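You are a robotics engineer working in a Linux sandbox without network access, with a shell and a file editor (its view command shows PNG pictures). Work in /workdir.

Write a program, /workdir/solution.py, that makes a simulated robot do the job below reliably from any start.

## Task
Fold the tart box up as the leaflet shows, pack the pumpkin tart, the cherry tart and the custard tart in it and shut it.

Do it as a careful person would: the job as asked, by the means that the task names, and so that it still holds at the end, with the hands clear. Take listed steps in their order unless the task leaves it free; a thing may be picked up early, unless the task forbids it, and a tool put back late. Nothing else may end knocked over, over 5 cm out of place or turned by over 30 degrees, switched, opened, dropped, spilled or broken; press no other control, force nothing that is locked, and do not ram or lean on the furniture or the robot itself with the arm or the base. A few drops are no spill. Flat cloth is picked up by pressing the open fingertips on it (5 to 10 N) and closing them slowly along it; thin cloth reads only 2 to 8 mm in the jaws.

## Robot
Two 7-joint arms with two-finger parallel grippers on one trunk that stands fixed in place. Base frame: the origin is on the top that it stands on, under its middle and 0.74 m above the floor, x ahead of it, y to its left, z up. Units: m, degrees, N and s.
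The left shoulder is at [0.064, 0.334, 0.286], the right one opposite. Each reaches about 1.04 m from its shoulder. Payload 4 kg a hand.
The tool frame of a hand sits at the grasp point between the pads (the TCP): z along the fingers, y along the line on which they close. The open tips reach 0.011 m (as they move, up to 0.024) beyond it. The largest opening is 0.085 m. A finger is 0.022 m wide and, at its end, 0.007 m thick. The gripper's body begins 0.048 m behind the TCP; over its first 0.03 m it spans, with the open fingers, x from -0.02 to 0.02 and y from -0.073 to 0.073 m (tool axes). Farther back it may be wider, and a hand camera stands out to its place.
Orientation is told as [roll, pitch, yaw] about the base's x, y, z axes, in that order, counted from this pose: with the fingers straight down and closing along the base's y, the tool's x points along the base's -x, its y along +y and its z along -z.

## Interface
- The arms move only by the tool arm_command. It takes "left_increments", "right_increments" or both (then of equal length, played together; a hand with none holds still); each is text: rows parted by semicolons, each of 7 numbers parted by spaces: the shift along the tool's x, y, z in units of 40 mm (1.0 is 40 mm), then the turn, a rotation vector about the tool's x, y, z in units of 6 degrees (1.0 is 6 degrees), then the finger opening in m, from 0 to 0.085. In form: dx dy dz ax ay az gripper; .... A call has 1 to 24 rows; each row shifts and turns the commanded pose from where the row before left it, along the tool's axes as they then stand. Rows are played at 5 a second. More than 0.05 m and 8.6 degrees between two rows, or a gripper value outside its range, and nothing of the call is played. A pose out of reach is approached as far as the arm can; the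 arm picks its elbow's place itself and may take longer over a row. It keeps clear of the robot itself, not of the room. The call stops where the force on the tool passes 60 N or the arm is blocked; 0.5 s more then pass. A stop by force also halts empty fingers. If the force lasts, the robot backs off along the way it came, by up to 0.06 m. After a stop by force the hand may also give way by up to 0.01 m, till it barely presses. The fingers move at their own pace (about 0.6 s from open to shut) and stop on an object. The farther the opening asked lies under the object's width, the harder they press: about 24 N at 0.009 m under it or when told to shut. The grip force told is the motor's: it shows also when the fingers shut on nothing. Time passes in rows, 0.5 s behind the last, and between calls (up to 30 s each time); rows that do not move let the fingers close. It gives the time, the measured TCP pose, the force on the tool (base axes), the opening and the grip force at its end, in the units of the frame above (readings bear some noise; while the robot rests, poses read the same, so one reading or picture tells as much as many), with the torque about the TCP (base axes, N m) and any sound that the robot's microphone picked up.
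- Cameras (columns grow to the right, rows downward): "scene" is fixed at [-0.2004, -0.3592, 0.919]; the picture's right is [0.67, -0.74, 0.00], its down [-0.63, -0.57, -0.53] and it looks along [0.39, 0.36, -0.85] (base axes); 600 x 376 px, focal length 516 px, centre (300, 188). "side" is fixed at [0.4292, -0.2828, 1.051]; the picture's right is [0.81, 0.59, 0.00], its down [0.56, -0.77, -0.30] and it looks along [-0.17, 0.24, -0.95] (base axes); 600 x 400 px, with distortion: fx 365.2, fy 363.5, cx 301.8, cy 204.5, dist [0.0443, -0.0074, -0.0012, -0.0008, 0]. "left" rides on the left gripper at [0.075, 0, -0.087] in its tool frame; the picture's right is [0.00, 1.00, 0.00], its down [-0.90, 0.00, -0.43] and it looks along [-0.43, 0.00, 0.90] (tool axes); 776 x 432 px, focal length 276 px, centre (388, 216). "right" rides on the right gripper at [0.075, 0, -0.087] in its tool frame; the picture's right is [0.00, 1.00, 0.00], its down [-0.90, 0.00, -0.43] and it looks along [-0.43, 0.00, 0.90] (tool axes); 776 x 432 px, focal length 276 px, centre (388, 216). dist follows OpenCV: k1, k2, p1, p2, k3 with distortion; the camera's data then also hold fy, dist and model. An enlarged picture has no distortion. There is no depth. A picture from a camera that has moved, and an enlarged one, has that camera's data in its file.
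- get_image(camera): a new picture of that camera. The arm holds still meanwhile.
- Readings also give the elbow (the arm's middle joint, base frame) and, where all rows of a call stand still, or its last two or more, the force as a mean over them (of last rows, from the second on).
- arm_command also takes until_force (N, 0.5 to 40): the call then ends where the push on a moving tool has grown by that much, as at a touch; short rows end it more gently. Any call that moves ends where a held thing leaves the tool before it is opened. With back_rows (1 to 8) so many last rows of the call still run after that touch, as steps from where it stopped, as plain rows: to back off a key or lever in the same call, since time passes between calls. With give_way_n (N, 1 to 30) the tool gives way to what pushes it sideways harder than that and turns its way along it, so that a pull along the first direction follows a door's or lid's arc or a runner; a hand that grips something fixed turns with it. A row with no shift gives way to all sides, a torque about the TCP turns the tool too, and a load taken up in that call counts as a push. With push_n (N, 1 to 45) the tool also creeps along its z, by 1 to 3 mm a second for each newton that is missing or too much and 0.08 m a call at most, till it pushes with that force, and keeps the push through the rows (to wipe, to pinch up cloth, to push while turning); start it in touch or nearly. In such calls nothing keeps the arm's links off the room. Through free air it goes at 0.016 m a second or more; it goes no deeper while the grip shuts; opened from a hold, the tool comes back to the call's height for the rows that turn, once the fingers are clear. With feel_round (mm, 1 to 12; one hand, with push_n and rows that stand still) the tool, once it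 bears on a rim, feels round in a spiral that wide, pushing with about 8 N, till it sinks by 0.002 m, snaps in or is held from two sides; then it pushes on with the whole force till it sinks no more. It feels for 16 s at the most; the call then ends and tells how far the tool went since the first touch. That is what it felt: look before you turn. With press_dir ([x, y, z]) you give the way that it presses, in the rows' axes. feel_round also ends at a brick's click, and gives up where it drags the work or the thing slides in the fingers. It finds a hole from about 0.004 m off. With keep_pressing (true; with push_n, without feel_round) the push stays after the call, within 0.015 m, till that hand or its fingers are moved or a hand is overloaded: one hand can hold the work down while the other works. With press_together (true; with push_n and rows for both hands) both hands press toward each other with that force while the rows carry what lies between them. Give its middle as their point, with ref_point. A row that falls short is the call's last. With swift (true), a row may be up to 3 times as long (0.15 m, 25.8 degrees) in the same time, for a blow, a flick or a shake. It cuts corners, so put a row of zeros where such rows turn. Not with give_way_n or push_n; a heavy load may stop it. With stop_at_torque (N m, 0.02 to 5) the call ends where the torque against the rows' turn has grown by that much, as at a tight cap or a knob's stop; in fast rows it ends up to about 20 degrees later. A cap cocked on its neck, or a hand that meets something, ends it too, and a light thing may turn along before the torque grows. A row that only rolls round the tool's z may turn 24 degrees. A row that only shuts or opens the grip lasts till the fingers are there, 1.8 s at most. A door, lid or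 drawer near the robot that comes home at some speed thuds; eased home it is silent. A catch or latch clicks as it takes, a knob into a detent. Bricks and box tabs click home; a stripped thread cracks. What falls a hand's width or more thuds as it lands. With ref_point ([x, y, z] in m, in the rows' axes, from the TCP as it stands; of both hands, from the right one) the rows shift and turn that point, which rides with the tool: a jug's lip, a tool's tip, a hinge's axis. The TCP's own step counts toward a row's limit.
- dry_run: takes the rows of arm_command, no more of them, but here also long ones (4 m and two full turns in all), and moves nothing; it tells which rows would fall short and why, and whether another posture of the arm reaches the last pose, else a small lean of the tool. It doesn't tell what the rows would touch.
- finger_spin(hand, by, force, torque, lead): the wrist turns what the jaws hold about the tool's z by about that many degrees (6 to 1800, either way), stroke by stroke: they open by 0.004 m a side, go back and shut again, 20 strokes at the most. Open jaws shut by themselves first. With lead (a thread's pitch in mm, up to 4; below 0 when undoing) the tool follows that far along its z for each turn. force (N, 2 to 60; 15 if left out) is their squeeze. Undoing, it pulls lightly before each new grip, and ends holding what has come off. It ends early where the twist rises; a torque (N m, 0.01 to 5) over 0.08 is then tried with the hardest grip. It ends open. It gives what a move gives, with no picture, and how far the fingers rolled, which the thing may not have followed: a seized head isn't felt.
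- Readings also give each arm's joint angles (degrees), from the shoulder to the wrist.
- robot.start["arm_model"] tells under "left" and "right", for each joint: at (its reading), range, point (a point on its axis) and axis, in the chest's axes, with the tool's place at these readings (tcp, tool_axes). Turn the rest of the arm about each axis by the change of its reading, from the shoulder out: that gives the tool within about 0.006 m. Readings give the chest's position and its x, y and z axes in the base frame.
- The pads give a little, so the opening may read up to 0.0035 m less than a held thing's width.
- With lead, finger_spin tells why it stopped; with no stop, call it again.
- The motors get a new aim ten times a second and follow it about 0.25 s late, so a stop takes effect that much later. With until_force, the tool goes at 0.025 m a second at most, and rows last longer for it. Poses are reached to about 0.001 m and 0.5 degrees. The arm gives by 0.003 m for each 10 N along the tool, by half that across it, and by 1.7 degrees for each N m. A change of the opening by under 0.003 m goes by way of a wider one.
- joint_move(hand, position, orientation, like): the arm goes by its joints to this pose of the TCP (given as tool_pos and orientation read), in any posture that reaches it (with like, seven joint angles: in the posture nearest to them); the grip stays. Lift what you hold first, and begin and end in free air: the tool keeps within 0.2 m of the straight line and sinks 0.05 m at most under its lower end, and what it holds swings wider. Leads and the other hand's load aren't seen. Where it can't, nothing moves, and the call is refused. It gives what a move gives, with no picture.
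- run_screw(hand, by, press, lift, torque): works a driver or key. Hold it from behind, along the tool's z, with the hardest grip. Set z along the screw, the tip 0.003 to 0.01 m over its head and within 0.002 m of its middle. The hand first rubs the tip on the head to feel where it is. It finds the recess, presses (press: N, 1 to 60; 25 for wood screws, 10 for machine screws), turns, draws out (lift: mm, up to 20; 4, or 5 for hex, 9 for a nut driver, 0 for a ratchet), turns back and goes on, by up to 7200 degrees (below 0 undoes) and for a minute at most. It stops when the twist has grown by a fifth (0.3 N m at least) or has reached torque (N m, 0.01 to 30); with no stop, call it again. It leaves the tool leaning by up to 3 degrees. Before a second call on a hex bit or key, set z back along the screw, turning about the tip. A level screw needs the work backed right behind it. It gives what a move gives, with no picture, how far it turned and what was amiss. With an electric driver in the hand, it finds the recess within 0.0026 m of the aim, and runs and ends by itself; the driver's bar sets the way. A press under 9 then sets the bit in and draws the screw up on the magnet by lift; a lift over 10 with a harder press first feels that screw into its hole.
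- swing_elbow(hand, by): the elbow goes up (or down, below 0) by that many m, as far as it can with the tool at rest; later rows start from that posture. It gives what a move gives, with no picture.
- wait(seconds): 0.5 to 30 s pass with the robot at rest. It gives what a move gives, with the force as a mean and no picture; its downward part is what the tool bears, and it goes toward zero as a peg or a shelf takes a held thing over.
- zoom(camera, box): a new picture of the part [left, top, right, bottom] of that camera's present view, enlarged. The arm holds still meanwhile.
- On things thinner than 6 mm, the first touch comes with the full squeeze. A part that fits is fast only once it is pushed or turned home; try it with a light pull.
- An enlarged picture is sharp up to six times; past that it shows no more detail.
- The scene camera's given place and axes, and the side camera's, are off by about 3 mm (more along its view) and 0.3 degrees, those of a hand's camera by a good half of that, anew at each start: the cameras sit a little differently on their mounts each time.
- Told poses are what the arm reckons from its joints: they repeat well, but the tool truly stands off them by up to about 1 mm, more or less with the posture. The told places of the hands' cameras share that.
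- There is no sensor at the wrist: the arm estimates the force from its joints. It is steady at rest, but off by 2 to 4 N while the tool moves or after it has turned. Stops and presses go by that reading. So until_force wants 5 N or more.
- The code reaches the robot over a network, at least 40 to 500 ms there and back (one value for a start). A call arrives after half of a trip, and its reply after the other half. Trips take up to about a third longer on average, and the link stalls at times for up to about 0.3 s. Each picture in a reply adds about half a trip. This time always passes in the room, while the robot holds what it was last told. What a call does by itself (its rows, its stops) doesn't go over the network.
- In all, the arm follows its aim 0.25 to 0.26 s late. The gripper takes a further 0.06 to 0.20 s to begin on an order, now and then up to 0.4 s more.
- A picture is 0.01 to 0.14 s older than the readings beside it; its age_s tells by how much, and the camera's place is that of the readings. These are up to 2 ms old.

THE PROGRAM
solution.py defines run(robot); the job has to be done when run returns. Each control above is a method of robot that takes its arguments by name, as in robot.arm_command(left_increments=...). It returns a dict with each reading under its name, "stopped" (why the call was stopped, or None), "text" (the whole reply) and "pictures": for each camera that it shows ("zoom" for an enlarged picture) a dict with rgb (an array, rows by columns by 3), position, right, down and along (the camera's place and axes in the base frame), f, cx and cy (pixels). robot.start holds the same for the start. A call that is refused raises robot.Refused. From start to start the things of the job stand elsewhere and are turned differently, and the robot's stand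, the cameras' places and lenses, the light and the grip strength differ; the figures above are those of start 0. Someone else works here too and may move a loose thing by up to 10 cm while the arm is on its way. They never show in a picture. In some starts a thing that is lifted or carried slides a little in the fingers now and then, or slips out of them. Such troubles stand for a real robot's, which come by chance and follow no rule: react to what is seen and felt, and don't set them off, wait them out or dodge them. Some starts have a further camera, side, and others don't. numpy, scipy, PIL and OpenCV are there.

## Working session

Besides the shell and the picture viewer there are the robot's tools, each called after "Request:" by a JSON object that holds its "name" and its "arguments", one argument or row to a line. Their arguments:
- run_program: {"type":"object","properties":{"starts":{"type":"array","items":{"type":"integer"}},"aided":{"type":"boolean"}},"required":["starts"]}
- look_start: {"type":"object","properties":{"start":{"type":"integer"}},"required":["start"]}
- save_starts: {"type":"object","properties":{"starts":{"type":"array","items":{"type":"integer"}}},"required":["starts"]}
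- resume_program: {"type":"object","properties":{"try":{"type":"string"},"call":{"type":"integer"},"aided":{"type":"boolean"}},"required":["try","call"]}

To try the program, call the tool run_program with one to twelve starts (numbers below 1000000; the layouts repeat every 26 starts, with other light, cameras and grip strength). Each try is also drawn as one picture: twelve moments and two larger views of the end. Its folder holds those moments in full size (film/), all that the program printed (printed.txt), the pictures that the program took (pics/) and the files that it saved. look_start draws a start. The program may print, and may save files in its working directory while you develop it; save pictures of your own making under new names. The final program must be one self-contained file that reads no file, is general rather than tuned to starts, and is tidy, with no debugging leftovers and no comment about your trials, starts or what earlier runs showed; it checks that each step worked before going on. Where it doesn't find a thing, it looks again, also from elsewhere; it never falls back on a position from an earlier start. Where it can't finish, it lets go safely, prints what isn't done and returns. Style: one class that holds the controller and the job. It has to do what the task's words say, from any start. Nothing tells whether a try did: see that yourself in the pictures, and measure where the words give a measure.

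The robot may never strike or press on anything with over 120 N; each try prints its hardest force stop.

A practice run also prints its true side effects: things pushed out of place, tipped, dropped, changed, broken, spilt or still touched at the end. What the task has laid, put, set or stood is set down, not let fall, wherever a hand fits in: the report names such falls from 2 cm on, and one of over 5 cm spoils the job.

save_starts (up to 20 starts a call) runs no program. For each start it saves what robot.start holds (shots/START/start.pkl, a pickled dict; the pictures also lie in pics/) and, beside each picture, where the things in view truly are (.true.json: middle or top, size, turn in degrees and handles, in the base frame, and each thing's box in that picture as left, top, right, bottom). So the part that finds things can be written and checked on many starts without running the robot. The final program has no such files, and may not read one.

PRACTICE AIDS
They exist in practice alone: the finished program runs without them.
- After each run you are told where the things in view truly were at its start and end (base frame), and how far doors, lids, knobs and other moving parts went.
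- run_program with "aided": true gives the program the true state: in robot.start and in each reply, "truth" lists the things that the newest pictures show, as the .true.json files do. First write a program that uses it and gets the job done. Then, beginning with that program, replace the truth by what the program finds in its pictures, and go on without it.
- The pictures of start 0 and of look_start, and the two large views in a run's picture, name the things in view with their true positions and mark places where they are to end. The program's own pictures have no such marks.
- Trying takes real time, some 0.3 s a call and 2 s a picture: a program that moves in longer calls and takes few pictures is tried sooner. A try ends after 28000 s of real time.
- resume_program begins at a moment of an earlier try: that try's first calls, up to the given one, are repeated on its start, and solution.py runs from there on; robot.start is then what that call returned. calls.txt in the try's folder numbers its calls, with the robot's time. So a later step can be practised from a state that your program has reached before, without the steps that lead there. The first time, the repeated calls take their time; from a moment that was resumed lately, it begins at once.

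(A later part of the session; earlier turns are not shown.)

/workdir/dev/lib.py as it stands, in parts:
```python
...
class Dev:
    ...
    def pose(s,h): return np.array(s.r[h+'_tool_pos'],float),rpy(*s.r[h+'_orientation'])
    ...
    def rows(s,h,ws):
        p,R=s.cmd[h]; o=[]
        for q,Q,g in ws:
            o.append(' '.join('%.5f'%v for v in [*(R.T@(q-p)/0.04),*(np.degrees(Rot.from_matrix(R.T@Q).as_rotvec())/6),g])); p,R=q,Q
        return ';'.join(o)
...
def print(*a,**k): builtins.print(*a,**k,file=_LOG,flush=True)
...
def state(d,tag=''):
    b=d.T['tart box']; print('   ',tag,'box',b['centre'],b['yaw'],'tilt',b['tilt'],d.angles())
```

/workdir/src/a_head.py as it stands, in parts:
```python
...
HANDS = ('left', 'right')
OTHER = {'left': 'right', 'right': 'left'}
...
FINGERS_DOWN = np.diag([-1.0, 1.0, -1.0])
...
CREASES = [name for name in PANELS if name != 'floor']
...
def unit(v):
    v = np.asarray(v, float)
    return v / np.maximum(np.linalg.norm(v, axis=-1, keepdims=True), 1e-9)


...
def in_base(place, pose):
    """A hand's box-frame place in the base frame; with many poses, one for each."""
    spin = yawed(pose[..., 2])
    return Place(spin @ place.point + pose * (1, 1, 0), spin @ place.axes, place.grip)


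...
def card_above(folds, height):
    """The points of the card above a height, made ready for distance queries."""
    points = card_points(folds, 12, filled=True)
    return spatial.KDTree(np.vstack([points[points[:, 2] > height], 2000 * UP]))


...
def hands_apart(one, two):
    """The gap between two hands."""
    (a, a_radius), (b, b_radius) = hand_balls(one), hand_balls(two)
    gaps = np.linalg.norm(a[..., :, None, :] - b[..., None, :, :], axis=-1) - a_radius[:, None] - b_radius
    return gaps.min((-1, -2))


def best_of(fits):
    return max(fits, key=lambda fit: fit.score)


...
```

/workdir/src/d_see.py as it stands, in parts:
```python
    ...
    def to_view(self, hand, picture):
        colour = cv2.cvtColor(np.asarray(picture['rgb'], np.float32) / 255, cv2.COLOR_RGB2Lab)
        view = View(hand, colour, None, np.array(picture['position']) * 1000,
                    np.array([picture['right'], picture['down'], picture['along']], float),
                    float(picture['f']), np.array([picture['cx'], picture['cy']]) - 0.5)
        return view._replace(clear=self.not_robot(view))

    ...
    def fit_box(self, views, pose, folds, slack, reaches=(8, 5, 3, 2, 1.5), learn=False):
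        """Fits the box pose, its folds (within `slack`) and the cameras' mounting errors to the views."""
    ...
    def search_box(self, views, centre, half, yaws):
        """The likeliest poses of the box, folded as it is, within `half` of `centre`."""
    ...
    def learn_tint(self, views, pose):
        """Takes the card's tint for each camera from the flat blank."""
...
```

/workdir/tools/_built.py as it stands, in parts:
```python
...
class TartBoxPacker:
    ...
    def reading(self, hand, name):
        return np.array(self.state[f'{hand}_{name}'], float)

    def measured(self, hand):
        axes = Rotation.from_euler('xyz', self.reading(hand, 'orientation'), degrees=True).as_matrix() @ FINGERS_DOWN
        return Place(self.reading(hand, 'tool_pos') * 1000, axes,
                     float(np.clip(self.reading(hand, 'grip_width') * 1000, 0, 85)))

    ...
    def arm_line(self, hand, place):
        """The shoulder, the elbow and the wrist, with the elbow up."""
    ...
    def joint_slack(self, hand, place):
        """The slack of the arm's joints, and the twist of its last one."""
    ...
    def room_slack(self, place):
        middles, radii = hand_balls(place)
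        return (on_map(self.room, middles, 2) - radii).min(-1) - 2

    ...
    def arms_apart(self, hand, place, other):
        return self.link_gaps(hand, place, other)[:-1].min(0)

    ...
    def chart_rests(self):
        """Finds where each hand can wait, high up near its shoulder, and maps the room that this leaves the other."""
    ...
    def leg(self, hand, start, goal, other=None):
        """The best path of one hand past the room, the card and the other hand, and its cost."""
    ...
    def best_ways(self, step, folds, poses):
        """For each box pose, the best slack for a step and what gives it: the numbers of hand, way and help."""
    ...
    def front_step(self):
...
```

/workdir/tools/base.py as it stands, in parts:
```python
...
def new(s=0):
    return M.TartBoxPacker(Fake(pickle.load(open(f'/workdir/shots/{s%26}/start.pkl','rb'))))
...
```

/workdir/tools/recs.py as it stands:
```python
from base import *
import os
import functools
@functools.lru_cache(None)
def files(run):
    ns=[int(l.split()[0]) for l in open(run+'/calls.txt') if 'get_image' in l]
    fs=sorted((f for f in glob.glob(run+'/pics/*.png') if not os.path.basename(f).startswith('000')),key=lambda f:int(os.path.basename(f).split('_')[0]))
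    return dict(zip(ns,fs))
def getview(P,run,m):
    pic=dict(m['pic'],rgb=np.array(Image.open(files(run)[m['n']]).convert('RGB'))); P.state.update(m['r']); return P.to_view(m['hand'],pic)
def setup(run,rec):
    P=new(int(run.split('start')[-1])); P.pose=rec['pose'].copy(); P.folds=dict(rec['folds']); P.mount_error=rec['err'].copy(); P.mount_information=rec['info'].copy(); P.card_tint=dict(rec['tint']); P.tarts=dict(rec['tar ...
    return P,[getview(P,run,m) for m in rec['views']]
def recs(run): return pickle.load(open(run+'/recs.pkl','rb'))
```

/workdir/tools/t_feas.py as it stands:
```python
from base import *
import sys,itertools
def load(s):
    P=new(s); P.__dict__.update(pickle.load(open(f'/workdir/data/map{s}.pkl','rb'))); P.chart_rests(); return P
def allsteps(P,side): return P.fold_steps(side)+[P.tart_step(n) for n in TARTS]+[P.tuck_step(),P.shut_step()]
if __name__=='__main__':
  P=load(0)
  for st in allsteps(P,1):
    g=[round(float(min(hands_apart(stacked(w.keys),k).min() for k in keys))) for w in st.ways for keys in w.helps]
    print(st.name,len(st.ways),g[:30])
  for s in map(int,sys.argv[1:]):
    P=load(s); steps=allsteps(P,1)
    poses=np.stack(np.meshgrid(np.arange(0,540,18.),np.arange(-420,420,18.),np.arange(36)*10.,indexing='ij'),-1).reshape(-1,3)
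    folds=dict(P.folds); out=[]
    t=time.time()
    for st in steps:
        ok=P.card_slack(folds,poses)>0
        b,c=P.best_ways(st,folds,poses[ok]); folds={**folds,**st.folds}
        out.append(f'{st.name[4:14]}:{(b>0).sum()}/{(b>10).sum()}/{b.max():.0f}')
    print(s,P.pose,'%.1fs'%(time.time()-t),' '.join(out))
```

```bash
cd /workdir/tools; cat > /tmp/j.py <<'E'
import sys; sys.path.insert(0,'/workdir/tools')
from recs import *
np.set_printoptions(precision=0,suppress=True)
for run,lo,hi in (('33',340,360),('33',500,545),('48',450,468),('50',196,225)):
    for rec in recs('/workdir/runs/055_start'+run):
        m=rec['views'][0]
        if lo<=m['n']<=hi:
            P=new(int(run)); P.state.update(m['r']); o=[]
            for h in HANDS:
                pl=P.measured(h); s,e,w=P.arm_line(h,pl); o.append(f"{h[0]} q{P.reading(h,'joint angles')} w{w-s} el{P.reading(h,'elbow')*1000-s} want{e-s}")
            print(run,m['n'],*o)
am=P.robot.start['arm_model']; print({k:(v if k in('range',) else None) for k,v in am['left'].items()}); print(np.round(np.array(am['left']['axis']),2).tolist(),am['left']['at'])
E
python /tmp/j.py; grep -h -A1 -n "^\(201\|511\|504\) " ../runs/055_start50/calls.txt ../runs/055_start33/calls.txt | cut -c1-200 | head; grep -h raise_elbows ../runs/055*/trace.txt | grep -o 'el[0-9]\+' | sort | uniq -c | sort -k2.3n | awk '{printf "%s:%s ",$2,$1}'
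```

```text
33 344 l q[ 77.  24.  28. 140. -36.  46.  -6.] w[ 149. -214.   92.] el[  44. -165.  384.] want[  91. -132.  389.] r q[100.  47. -22.  80.  11.  51. -42.] w[-202.  516.  114.] el[-45. 305. 287.] want[-109.  278.  297.]
33 349 l q[ 69.  37.  18. 142. -53.  33.  12.] w[ 146. -215.   26.] el[  98. -234.  336.] want[ 140. -206.  339.] r q[100.  47. -22.  80.  11.  51. -42.] w[-202.  516.  114.] el[-45. 305. 287.] want[-109.  278.  297.]
33 358 l q[ 82.   3.  28. 129. -19.  68. -32.] w[ 146. -215.  212.] el[  9. -22. 420.] want[ 14. -20. 420.] r q[ 89.  40. -34.  76.  10.  60. -41.] w[-166.  507.  229.] el[  9. 265. 327.] want[-75. 229. 345.]
33 516 l q[162. -43.  65. 107.  39.  93. -50.] w[ 203. -226.  334.] el[274.  79. 310.] want[  1.  -1. 421.] r q[  69.  -14.   18.  111.    4.   82. -122.] w[157. 155. 368.] el[-30. -94. 409.] want[-64. -64. 411.]
33 537 l q[ 142.   -4.  105.   96.    7.   86. -128.] w[ 267. -195.  382.] el[ 26.   3. 420.] want[ 15. -11. 421.] r q[ 77.  -7.  54. 102.  -7.  76.  68.] w[278.  91. 374.] el[ -2. -45. 418.] want[-17.  -6. 421.]
33 540 l q[ 142.   -4.  105.   96.    7.   86. -128.] w[ 267. -195.  382.] el[ 26.   3. 420.] want[ 15. -11. 421.] r q[ 92.  25.  27. 122. -20.  36.  78.] w[112. 331. 125.] el[  1. 182. 379.] want[ 55. 163. 384.]
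48 452 l q[ 66.  23.  17. 138. -30.  44. -11.] w[ 164. -215.   91.] el[  75. -151.  386.] want[ 100. -132.  387.] r q[101.  46. -16.  80.   6.  51. -38.] w[-190.  521.  114.] el[-52. 299. 291.] want[-102.  281.  297.]
48 457 l q[ 59.  36.   8. 140. -43.  30.   3.] w[ 162. -215.   25.] el[ 134. -211.  338.] want[ 150. -200.  339.] r q[101.  46. -16.  80.   6.  51. -38.] w[-189.  520.  115.] el[-52. 299. 291.] want[-102.  280.  297.]
50 198 l q[  15.   -2.   -4.  117.   -0.   65. -114.] w[254. -92. 288.] el[-13.   9. 420.] want[-14.   5. 421.] r q[83. 26. -5. 90.  2. 64. 15.] w[ 30. 465. 242.] el[ 28. 182. 378.] want[ 12. 183. 379.]
50 206 l q[ 41. -14.  -7. 136.  -4.  63. -26.] w[ 105. -126.  242.] el[-75.  72. 408.] want[-66.  79. 408.] r q[  86.   78. -119.   94.   75.  117.  -82.] w[-227.  376.  243.] el[ 47. 408.  92.] want[-84. 138. 389.]
50 211 l q[ 43. -14.  -8. 136.  -5.  64. -21.] w[  94. -133.  240.] el[-72.  75. 408.] want[-59.  83. 408.] r q[  86.   78. -119.   94.   74.  117.  -83.] w[-228.  375.  241.] el[ 47. 408.  92.] want[-84. 138. 389.]
50 217 l q[ 46. -14. -11. 136.  -5.  63. -18.] w[  78. -142.  240.] el[-69.  80. 407.] want[-49.  90. 408.] r q[  86.   78. -119.   94.   74.  117.  -82.] w[-228.  375.  241.] el[ 47. 408.  92.] want[-84. 138. 389.]
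50 222 l q[ 47. -14. -12. 136.  -5.  63. -17.] w[  74. -144.  239.] el[-69.  81. 407.] want[-47.  91. 408.] r q[  86.   78. -119.   94.   75.  117.  -82.] w[-228.  375.  241.] el[ 47. 408.  92.] want[-84. 138. 389.]
{'at': None, 'range': [[-175.0, 175.0], [-126.0, 126.0], [-175.0, 175.0], [2.0, 145.0], [-175.0, 175.0], [-117.0, 117.0], [-175.0, 175.0]], 'point': None, 'axis': None, 'slides': None, 'tcp': None, 'tool_axes': None}
[[0.0, 0.0, -1.0], [-0.08, 1.0, 0.0], [0.56, 0.05, 0.83], [-0.59, 0.72, 0.36], [0.71, 0.68, -0.2], [-0.69, 0.72, -0.0], [-0.0, -0.0, -1.0]] [-4.78, 33.96, 39.56, 75.07, -21.31, 78.36, -136.32]
201:201 355.1 s swing_elbow
202-202 359.4 s arm_command
--
201:201 352.2 s get_image
202-202 355.5 s arm_command
--
504:504 874.6 s swing_elbow
505-505 874.8 s get_image
--
511:511 887.9 s swing_elbow
```

```bash
cd /workdir/tools; cat > /tmp/j.py <<'E'
import sys; sys.path.insert(0,'/workdir/tools')
from recs import *
np.set_printoptions(precision=0,suppress=True)
for s in range(26):
    P=new(s); print(s,P.shoulder['left'],P.shoulder['right'],end=' | ')
for run,n in (('33',344),('50',206),('50',198)):
    for rec in recs('/workdir/runs/055_start'+run):
        m=rec['views'][0]
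        if m['n']==n: print('\n',rec['pose'],{k:v for k,v in m['r'].items() if 'pos' in k or 'elbow' in k or 'orient' in k})
E
python /tmp/j.py; cat t_elb.py; python - <<'E'
from PIL import Image
import glob
f=sorted(glob.glob('/workdir/runs/055_start50/film/*')); print(f[-3:]); Image.open(f[-1]).resize((800,500)).save('/tmp/m.png')
E
```

```text
0 [ 60. 330. 286.] [  60. -330.  286.] | 1 [ 60. 330. 286.] [  60. -330.  286.] | 2 [ 60. 330. 286.] [  60. -330.  286.] | 3 [ 60. 330. 286.] [  60. -330.  286.] | 4 [ 60. 330. 286.] [  60. -330.  286.] | 5 [ 60. 330. 286.] [  60. -330.  286.] | 6 [ 60. 330. 286.] [  60. -330.  286.] | 7 [ 60. 330. 286.] [  60. -330.  286.] | 8 [ 60. 330. 286.] [  60. -330.  286.] | 9 [ 60. 330. 286.] [  60. -330.  286.] | 10 [ 60. 330. 286.] [  60. -330.  286.] | 11 [ 60. 330. 286.] [  60. -330.  286.] | 12 [ 60. 330. 286.] [  60. -330.  286.] | 13 [ 60. 330. 286.] [  60. -330.  286.] | 14 [ 60. 330. 286.] [  60. -330.  286.] | 15 [ 60. 330. 286.] [  60. -330.  286.] | 16 [ 60. 330. 286.] [  60. -330.  286.] | 17 [ 60. 330. 286.] [  60. -330.  286.] | 18 [ 60. 330. 286.] [  60. -330.  286.] | 19 [ 60. 330. 286.] [  60. -330.  286.] | 20 [ 60. 330. 286.] [  60. -330.  286.] | 21 [ 60. 330. 286.] [  60. -330.  286.] | 22 [ 60. 330. 286.] [  60. -330.  286.] | 23 [ 60. 330. 286.] [  60. -330.  286.] | 24 [ 60. 330. 286.] [  60. -330.  286.] | 25 [ 60. 330. 286.] [  60. -330.  286.] | 
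 [ 57. 145.  79.] {'left_tool_pos': [0.085, 0.1406, 0.0954], 'left_orientation': [-0.2, -24.1, 169.1], 'left_elbow': [0.1039, 0.1651, 0.6699], 'right_tool_pos': [-0.1853, 0.1934, 0.0941], 'right_orientation': [-8.2, -0.2, -101.1], 'right_elbow': [0.015, -0.0251, 0.573]}

 [ 10. 164. 104.] {'left_tool_pos': [0.139, 0.2153, 0.2206], 'left_orientation': [-0.3, -5.3, 160.5], 'left_elbow': [-0.015, 0.402, 0.6939], 'right_tool_pos': [-0.1691, 0.0464, 0.2197], 'right_orientation': [-0.3, 0.1, -76.3], 'right_elbow': [0.1069, 0.0779, 0.378]}

 [  9. 162. 104.] {'left_tool_pos': [0.314, 0.2382, 0.2653], 'left_orientation': [0.0, 0.0, -85.5], 'left_elbow': [0.0473, 0.3391, 0.7061], 'right_tool_pos': [0.0908, 0.1368, 0.2186], 'right_orientation': [0.2, 0.2, -76.3], 'right_elbow': [0.088, -0.1479, 0.6641]}
from recs import *
import sys
for run in sorted(sum((glob.glob('/workdir/runs/'+a+'*') for a in sys.argv[1:]),[])):
    P=new(int(run.split('start')[-1])); out={h:[] for h in HANDS}
    for rec in recs(run):
        P.state.update(rec['views'][0]['r'])
        for h in HANDS:
            m=P.measured(h); s,e,w=P.arm_line(h,m); E=P.reading(h,'elbow')*1000; ax=unit(w-s); f=lambda p:(p-s)-ax*((p-s)@ax)
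            sw=np.degrees(np.arctan2(np.cross(f(e),f(E))@ax,f(e)@f(E))); tw=P.joint_slack(h,m)[1]
            t=f'{tw:.0f}:{sw:.0f}'
            if not out[h] or abs(tw-out[h][-1][1])>25 or abs(sw-out[h][-1][2])>8: out[h].append((t,tw,sw))
    for h in HANDS: print(run[-8:],h[0],' '.join(o[0] for o in out[h]))
['/workdir/runs/055_start50/film/09_308s.png', '/workdir/runs/055_start50/film/10_390s.png', '/workdir/runs/055_start50/film/11_462s.png']
```

View /tmp/m.png

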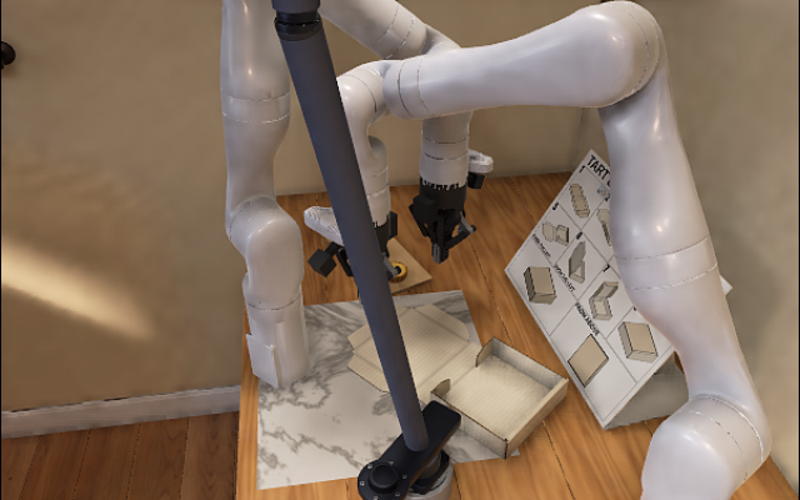

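```bash
cd /workdir/tools; cat t_flow.py; cat > /tmp/j.py <<'E'
import sys; sys.path.insert(0,'/workdir/tools')
from recs import *
np.set_printoptions(precision=0,suppress=True)
for run in sorted(glob.glob('/workdir/runs/055*')):
    R=recs(run); print(run[-7:],*[h[0]+' '+' '.join(f"{r['views'][0]['n']}:{q[2]:.0f}/{q[1]:.0f}" for r in R[::3] for q in [r['views'][0]['r'][h+'_joint angles']] if abs(q[2])>50) for h in HANDS])
for st,n in ((28,166),(29,180),(30,167)):
    run=f'/workdir/runs/055_start{st}'; rec=[r for r in recs(run) if r['views'][0]['n']<=n][-1]
    P,V=setup(run,rec); P.__dict__.update({k:v for k,v in pickle.load(open(run+'/map.pkl','rb')).items() if k in('free','table','room','board')}); P.chart_rests()
    P.pose=rec['tp']; P.folds={**rec['folds'],**rec['tf']}; P.aim={h:P.measured(h) for h in HANDS}
    step=P.front_step(); (sl,),((h,w,k),)=P.best_ways(step,P.folds,P.pose[None]); hand=HANDS[h]; way=step.ways[w]
    G={hand:in_base(way.keys[0],P.pose),OTHER[hand]:in_base(way.helps[k][0],P.pose)}; card=card_above(P.folds,50)
    print(st,sl,hand,w,k,'gap',P.arms_apart('left',G['left'],G['right']),hands_apart(G['left'],G['right']))
    for x in HANDS: print('  ',x,P.aim[x].point,G[x].point,'js',P.joint_slack(x,G[x]),'room',P.room_slack(G[x]),'now',P.joint_slack(x,P.aim[x]),P.room_slack(P.aim[x]),'leg',P.leg(x,P.aim[x],G[x])[0],P.leg(x,P.aim[x],G[x],P.aim[OTHER[x]])[0],P.leg(x,P.aim[x],G[x],G[OTHER[x]])[0],len(P.rests[x]))
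E
python /tmp/j.py
```

```text
from t_feas import *
import inspect,os
class Dry(M.TartBoxPacker):
    T=0; pics=0; cur=''
    def call(s,name,**a):
        if name=='wait': s.T+=a['seconds']
        elif name=='arm_command': s.T+=0.9+0.2*(1+max(v.count(';') for k,v in a.items() if 'incr' in k))
        return {'stopped':None,'text':''}
    def measured(s,h):
        if not hasattr(s,'aim'): return super().measured(h)
        p=s.aim[h]; return p._replace(grip=52.4 if p.grip==48 else p.grip)
    def move(s,paths,step=40.,**o):
        rows=s.cut_into_rows(paths,step); n=len(next(iter(rows.values()))); S={h:stacked(rows[h]) if h in rows else stacked([s.aim[h]]*n) for h in HANDS}
        w={'apart':s.robot_apart('left',S['left'],S['right']).min()}
        for h in rows: w[h+'j']=s.joint_slack(h,S[h])[0].min(); w[h+'r']=s.room_slack(S[h]).min()
        bad={k:round(float(v)) for k,v in w.items() if v<-3}
        if bad: print('   ',s.cur,[f.function for f in inspect.stack()[1:4]],bad)
        return super().move(paths,step,**o)
    def feel_down(s,h,d,f):
        who=inspect.stack()[1].function; z={'hold_down':3,'feel_table':0,'take_tart':10,'set_tart':5,'shut':41,'fold':41}[who]
        s.T+=2; s.aim[h]=raised(s.aim[h],z-fingertips(s.aim[h])[2]); return z
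    def snap(s,h): s.pics+=1; s.T+=.3
    def see_box(s,v,w): return True
    def look_for_tart(s,h,n): s.pics+=1; return np.zeros(3)
    def take_stock(s):
        s.chart_rests()
        for h,side in zip(HANDS,(1,-1)): s.aim[h]=tips_at(340,side*160,335,-side*90,-.25*heading(-side*90)[:2])
    def plan_moves(s,steps):
        f=f'/tmp/plan_{s.s}_{len(steps)}_{steps[0].name}_{s.pose.round()}.pkl'
        if not os.path.exists(f): pickle.dump(super().plan_moves(steps),open(f,'wb'))
        return pickle.load(open(f,'rb'))
    def attempt(s,steps): s.cur=steps[0].name; return super().attempt(steps)
for k in map(int,sys.argv[1:]):
    P=Dry(Fake(pickle.load(open(f'/workdir/shots/{k}/start.pkl','rb')))); P.__dict__.update(pickle.load(open(f'/workdir/data/map{k}.pkl','rb'))); P.s=k
    t=time.time(); print('start',k); P.run(); print('  T %.0f pics %d cpu %.0f'%(P.T,P.pics,time.time()-t))
start28 l  r 
start29 l  r 
start30 l 387:50/-10 r 
start31 l  r 
start33 l 242:52/16 516:65/-43 550:105/-4 572:74/-39 r 
start34 l  r 
start43 l  r 
start48 l  r 123:-81/63
start50 l  r 211:-119/78 228:-116/76
start51 l  r 
28 15.82513113960377 right 2 17 gap 190.53737802445113 131.2115724486135
   left [347. 153. 212.] [281. 144.  96.] js (np.float64(64.0625740247645), np.float64(39.437391380305776)) room 172.02708435058594 now (np.float64(109.46811106161256), np.float64(94.83794387850936)) 218.0 leg 5.000136321866964 5.000136321866964 5.000136321866964 10
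   right [230.   7. 221.] [383. -72.  95.] js (np.float64(86.46249740858454), np.float64(-110.35833506094365)) room 64.70429229736328 now (np.float64(49.13969817992722), np.float64(-135.24020121338185)) 173.8804473876953 leg 8.002696187258193 8.002696187258193 8.002696187258193 10
29 16.91996145991772 right 0 6 gap 175.77148808640055 133.0150615371744
   left [419.  78. 224.] [310. 163.  97.] js (np.float64(78.40875261041413), np.float64(112.29133259011364)) room 170.0882110595703 now (np.float64(95.14101477982355), np.float64(51.138592405108334)) 262.4638977050781 leg 13.000007735213158 13.420244879848681 13.000067465455896 10
   right [234. 126. 213.] [337. -74.  95.] js (np.float64(77.10324793674093), np.float64(-116.59783470883939)) room 51.19537353515625 now (np.float64(67.14352474115971), np.float64(123.2376501725602)) 142.21490478515625 leg 36.00178729548915 36.08992015901671 36.42024487984868 10
30 15.82513113960377 left 1 13 gap 190.53737802445124 131.21157244861357
   left [152.  38. 224.] [289. 142.  95.] js (np.float64(65.32982132417084), np.float64(121.51766050804454)) room 167.69284057617188 now (np.float64(78.77027076056578), np.float64(-115.48648615962281)) 71.85990142822266 leg 34.00010580198685 34.03667541640193 34.00010580198685 10
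   right [296. -84. 217.] [229. -89.  96.] js (np.float64(61.16561571916111), np.float64(-41.89290127389552)) room 151.0680389404297 now (np.float64(103.13631222277711), np.float64(-99.2424585181486)) 211.0983123779297 leg 6.000243328022419 6.000243328022419 6.000243328022419 12
```

```bash
cd /workdir/tools; grep -h -B4 -A3 "no clear path" ../runs/055_start28/log.txt ../runs/055_start30/log.txt | cut -c1-170; cat > /tmp/j.py <<'E'
import sys; sys.path.insert(0,'/workdir/tools')
from recs import *
np.set_printoptions(precision=0,suppress=True)
for st,n in ((28,167),(30,168)):
    run=f'/workdir/runs/055_start{st}'; rec=[r for r in recs(run) if r['views'][0]['n']<=n][-1]
    P,V=setup(run,rec); P.__dict__.update({k:v for k,v in pickle.load(open(run+'/map.pkl','rb')).items() if k in('free','table','room','board')}); P.chart_rests()
    P.pose=rec['tp']; P.folds={**rec['folds'],**rec['tf']}; P.aim={h:P.measured(h) for h in HANDS}
    step=P.front_step()
    for hand in HANDS:
      for w,way in enumerate(step.ways):
        for k in (14,16):
            sl=P.best_ways(step._replace(ways=[way._replace(helps=[way.helps[k]],hands={hand:25,OTHER[hand]:-9})]),P.folds,P.pose[None])[0][0]
            if sl<=-5: continue
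            G={hand:in_base(way.keys[0],P.pose),OTHER[hand]:in_base(way.helps[k][0],P.pose)}
            print(st,hand,w,k,'%.0f'%sl,[(x,np.array(P.joint_slack(x,P.aim[x])),np.array(P.joint_slack(x,G[x])),P.leg(x,P.aim[x],G[x])[0]//1) for x in HANDS])
E
python /tmp/j.py
```

```text
[161 t273]   look mv[ 0.2  0.  -0.1] err[ 0.1 -0.6  0. ]  a0.78>0.78 d1.0   
[167 t285]   look mv[ 0.2 -0.1  0.3] err[-0.4 -0.4 -0.1]  a0.87>0.87 d0.8  | true fe-=86 
[167 t285] STEP the front wall
[167 t285]   way right 2 16 slack 14
[167 t285] TROUBLE the hands found no clear path travel
[172 t291]   look mv[ 0.  0. -0.] err[-0.3 -0.5 -0.1]  a0.87>0.87 d0.8  | true front=0 rim=-0 inner=-0 s+=82 s-=81 fe+=89 fe-=86 
[172 t291] STEP the front wall
[172 t291]   way right 2 16 slack 14
[172 t291] TROUBLE the hands found no clear path travel
[176 t297]   look mv[0. 0. 0.] err[-0.2 -0.6 -0.1]  a0.86>0.86 d0.8  | true front=0 rim=-0 inner=-0 s+=82 s-=81 fe+=89 fe-=86 
[176 t297] STEP the front wall
[176 t297] plan 11 cost 10.9 moves 2 10s
--
[162 t367]   look mv[0.2 0.  0. ] err[ 0.  -0.2 -0. ]  a0.79>0.79 d1.1   
[168 t382]   look mv[-0.2 -0.3  0. ] err[-0.5 -0.3 -0.1] s+=-8 a0.82>0.82 d0.8  | true fe+=90 
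[168 t382] STEP the front wall
[168 t382]   way left 1 14 slack 11
[168 t382] TROUBLE the hands found no clear path travel
[173 t391]   look mv[0. 0. 0.] err[-0.6  0.  -0. ] inner=-4 a0.90>0.90 d0.9  | true front=0 rim=0 inner=0 s+=81 s-=82 fe+=90 fe-=88 
[173 t391] STEP the front wall
[173 t391]   way left 1 14 slack 9
[173 t391] TROUBLE the hands found no clear path travel
[177 t399]   look mv[0. 0. 0.] err[-0.5  0.1 -0. ]  a0.90>0.90 d0.8  | true front=0 rim=0 inner=0 s+=81 s-=82 fe+=90 fe-=88 
[177 t399] STEP the front wall
[177 t399] plan 11 cost 15.0 moves 3 12s
28 right 0 16 -3 [('left', array([109.,  95.]), array([ 14., 158.]), nan), ('right', array([  49., -135.]), array([  85., -111.]), np.float64(7.0))]
28 right 2 16 14 [('left', array([109.,  95.]), array([ 14., 158.]), nan), ('right', array([  49., -135.]), array([  86., -110.]), np.float64(8.0))]
30 left 1 14 11 [('left', array([  79., -115.]), array([ 65., 122.]), np.float64(34.0)), ('right', array([103., -99.]), array([  11., -161.]), nan)]
```

```bash
cd /workdir; python - <<'E'
import glob,re
for d in sorted(glob.glob('runs/055*')):
    L=open(d+'/trace.txt').read().split('\n'); cur=''; rows=[]
    for l in L:
        if 'STEP' in l: cur=l.split('STEP the ')[1]; rows=[]
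        if '  way' in l: way=l.split('way')[1].split('slack')[0].replace('right','r').replace('left','l')
        if 'raise_edge' in l and 'wing' in cur:
            m=re.search(r'\[(.*?)\] F\[(.*?)\]',l); p=[float(x) for x in m.group(1).split()]; F=[float(x) for x in m.group(2).split()]
            rows.append(f'{abs(p[0])-79.6-11:.1f},{p[2]:.1f}:{abs(F[0]):.0f},{F[2]:.0f}')
        if '| true' in l and 'wing' in cur and 'wings' not in cur: print(d[-2:],way,' '.join(rows[1:-1]),l.split('| true')[1])
E
```

```text
28  r 1 6  32.7,-0.9:15,4 26.4,19.2:1,2  w-=0 
28  r 1 6  33.2,-0.4:18,5 25.5,19.5:0,1  w-=43 
28  l 0 6  32.7,0.9:15,0 26.0,19.9:0,1  w+=46 
30  l 1 9  32.3,-0.7:15,3 26.1,19.5:1,1  w+=5 
30  l 1 9  32.1,-0.7:15,1 25.0,19.1:3,0  w+=47 
30  r 2 0  32.8,0.2:12,-1 26.0,19.2:1,-1  w-=46 
31  l 1 0  32.4,0.9:16,0 25.2,19.2:0,1  w+=49 
31  r 1 6  32.7,-1.1:16,5 27.2,19.3:0,-2  w-=46 
33  r 2 8  32.9,1.4:15,-2 26.2,19.8:0,0  w+=47 
33  l 2 6  32.7,0.6:12,0 32.5,0.9:15,-0 26.4,19.0:0,-0  w-=46 
48  r 1 3  32.7,-0.3:14,-1 26.7,18.7:2,-2  w-=46 
48  l 1 0  32.4,0.4:17,-1 25.7,19.5:1,-1  w+=48 
50  r 5 3    w-=0 
50  r 5 3    w-=0 
50  r 2 0    w-=0 
50  r 2 0    w-=0 
50  r 2 0    w-=0 
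50  r 1 0  32.8,-0.7:16,1 26.3,19.5:1,-1  w-=0 
```

```bash
cd /workdir; cat runs/055_start51/log.txt | cut -c1-200; ls runs/055_start51/pics | head -40 | tr '\n' ' '; python - <<'E'
from PIL import Image
import glob,numpy as np
f=[x for x in sorted(glob.glob('/workdir/runs/055_start51/pics/*.png')) if '/000' not in x][:6]
im=[np.array(Image.open(x).convert('RGB').resize((518,288))) for x in f]
Image.fromarray(np.vstack([np.hstack(im[i:i+2]) for i in (0,2,4)])).save('/tmp/m.png')
E
```

```text
[26 t31] END  real 70 elbow -0.3609
000_left.json 000_left.png 000_right.json 000_right.png 000_scene.json 000_scene.png 000_side.json 000_side.png 005_left.json 005_left.png 006_right.json 006_right.png 010_left.json 010_left.png 011_right.json 011_right.png 014_left.json 014_left.png 015_right.json 015_right.png 020_left.json 020_left.png 021_right.json 021_right.png 025_left.json 025_left.png 026_right.json 026_right.png 029_left.json 029_left.png 030_right.json 030_right.png 
```

View /tmp/m.png

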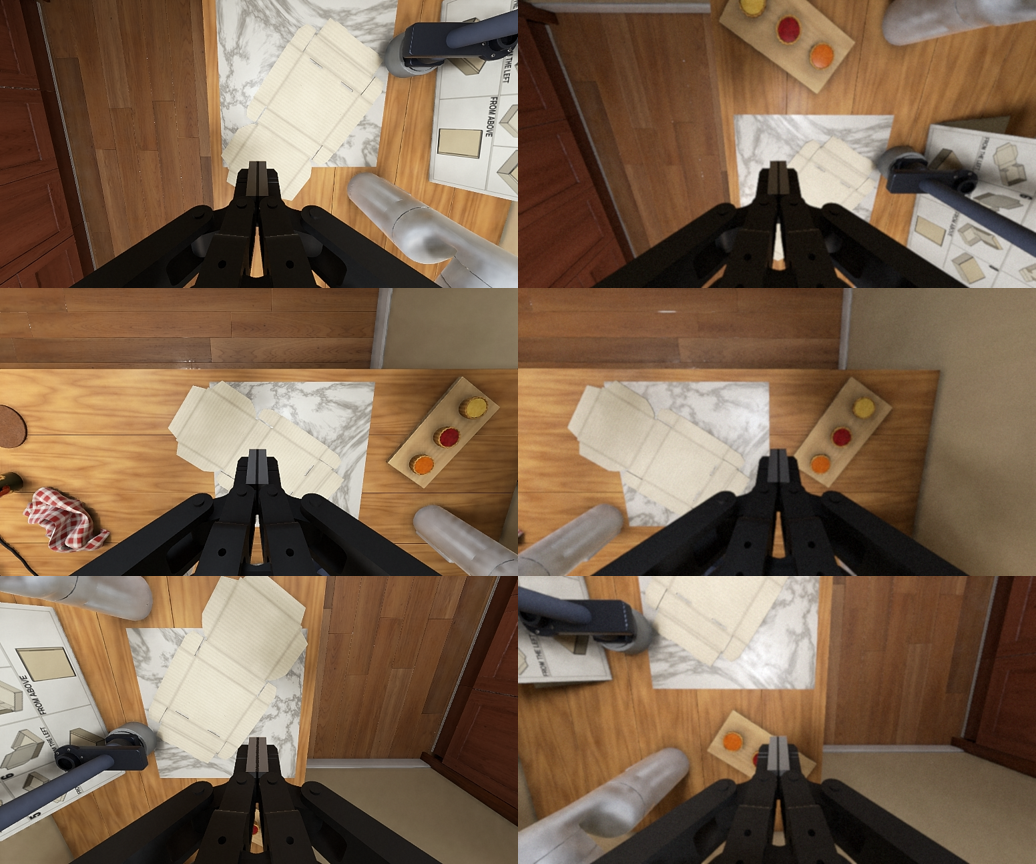

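```bash
cd /workdir/tools; cat > surv.py <<'E'
from recs import *
import json
def survey_views(run,first=0):
    P=new(int(run.split('start')[-1])); fs=[f for f in sorted(glob.glob(run+'/pics/*.png')) if '/000' not in f][first:first+6]; V=[]
    for pair in (fs[0:2],fs[2:4],fs[4:6]):
        pics={}
        for f in pair:
            h='left' if 'left' in f else 'right'; j=json.load(open(f[:-3]+'json')); j=j.get('camera',j) if isinstance(j.get('camera'),dict) else j
            pics[h]=dict(j,rgb=np.array(Image.open(f).convert('RGB'))); r,d,a=(np.array(j[k]) for k in('right','down','along'))
            A=np.column_stack([unit(-.9*d-.43*a),r,unit(-.43*d+.9*a)]); p=np.array(j['position'])*1000-A@(75,0,-87)
            P.state.update({h+'_tool_pos':p/1000,h+'_orientation':Rotation.from_matrix(A@FINGERS_DOWN).as_euler('xyz',True),h+'_grip_width':0.}); P.state[h+'_elbow']=P.arm_line(h,P.measured(h))[1]/1000
        V+=[P.to_view(h,pics[h]) for h in HANDS]
    return P,V
if __name__=='__main__':
    import sys
    for run in sorted(sum((glob.glob('/workdir/runs/'+a+'*') for a in sys.argv[1:]),[])):
        P,V=survey_views(run); F=[P.fit_box(V,p,P.folds,dict.fromkeys(CREASES,.5)) for p in P.search_box(V,(250,0),np.array([260,440]),np.arange(-180,180,2.5))]
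        b=best_of(F); P.learn_tint(V,b.pose); c=P.fit_box(V,b.pose,P.folds,dict.fromkeys(CREASES,.3),learn=True)
        print(run[-8:],[f'{f.agreement:.2f}' for f in F],b.pose,'then %.2f'%c.agreement,P.card_tint)
E
python surv.py 055
```

```text
_start28 ['0.94', '0.48', '0.12', '0.13'] [242.45 115.29  48.12] then 0.97 {'left': array([0.01, 0.18], dtype=float32), 'right': array([0.03, 0.19], dtype=float32)}
_start29 ['0.90', '0.52', '0.25', '0.07'] [149.58 156.48 126.12] then 0.96 {'left': array([0.02, 0.17], dtype=float32), 'right': array([-0.  ,  0.16], dtype=float32)}
_start30 ['0.84', '0.45', '0.15', '0.12'] [ 182.37 -110.22  132.24] then 0.89 {'left': array([0.01, 0.21], dtype=float32), 'right': array([0.01, 0.18], dtype=float32)}
_start31 ['0.85', '0.42', '0.32', '0.20'] [318.75 123.7   71.34] then 0.88 {'left': array([0.01, 0.19], dtype=float32), 'right': array([0.03, 0.22], dtype=float32)}
_start33 ['0.71', '0.18', '0.17', '0.11'] [ 113.51  178.28 -131.53] then 0.94 {'left': array([0.05, 0.14], dtype=float32), 'right': array([-0.  ,  0.11], dtype=float32)}
_start34 ['0.92', '0.49', '0.13', '0.15'] [ 185.99 -140.49  154.45] then 0.97 {'left': array([0.03, 0.23], dtype=float32), 'right': array([0.01, 0.17], dtype=float32)}
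_start43 ['0.87', '0.24', '0.15', '0.47'] [172.62 167.03  95.21] then 0.95 {'left': array([0.02, 0.16], dtype=float32), 'right': array([0.06, 0.2 ], dtype=float32)}
_start48 ['0.92', '0.48', '0.05', '0.04'] [171.12 139.22  78.82] then 0.97 {'left': array([-0.02,  0.17], dtype=float32), 'right': array([0. , 0.2], dtype=float32)}
_start50 ['0.84', '0.22', '0.22', '0.50'] [ 153.08  197.37 -145.98] then 0.94 {'left': array([0.02, 0.17], dtype=float32), 'right': array([0.  , 0.13], dtype=float32)}
_start51 ['0.50', '0.22', '0.16', '0.22'] [207.78 102.   -34.27] then 0.90 {'left': array([-0.01,  0.1 ], dtype=float32), 'right': array([0. , 0.1], dtype=float32)}
```

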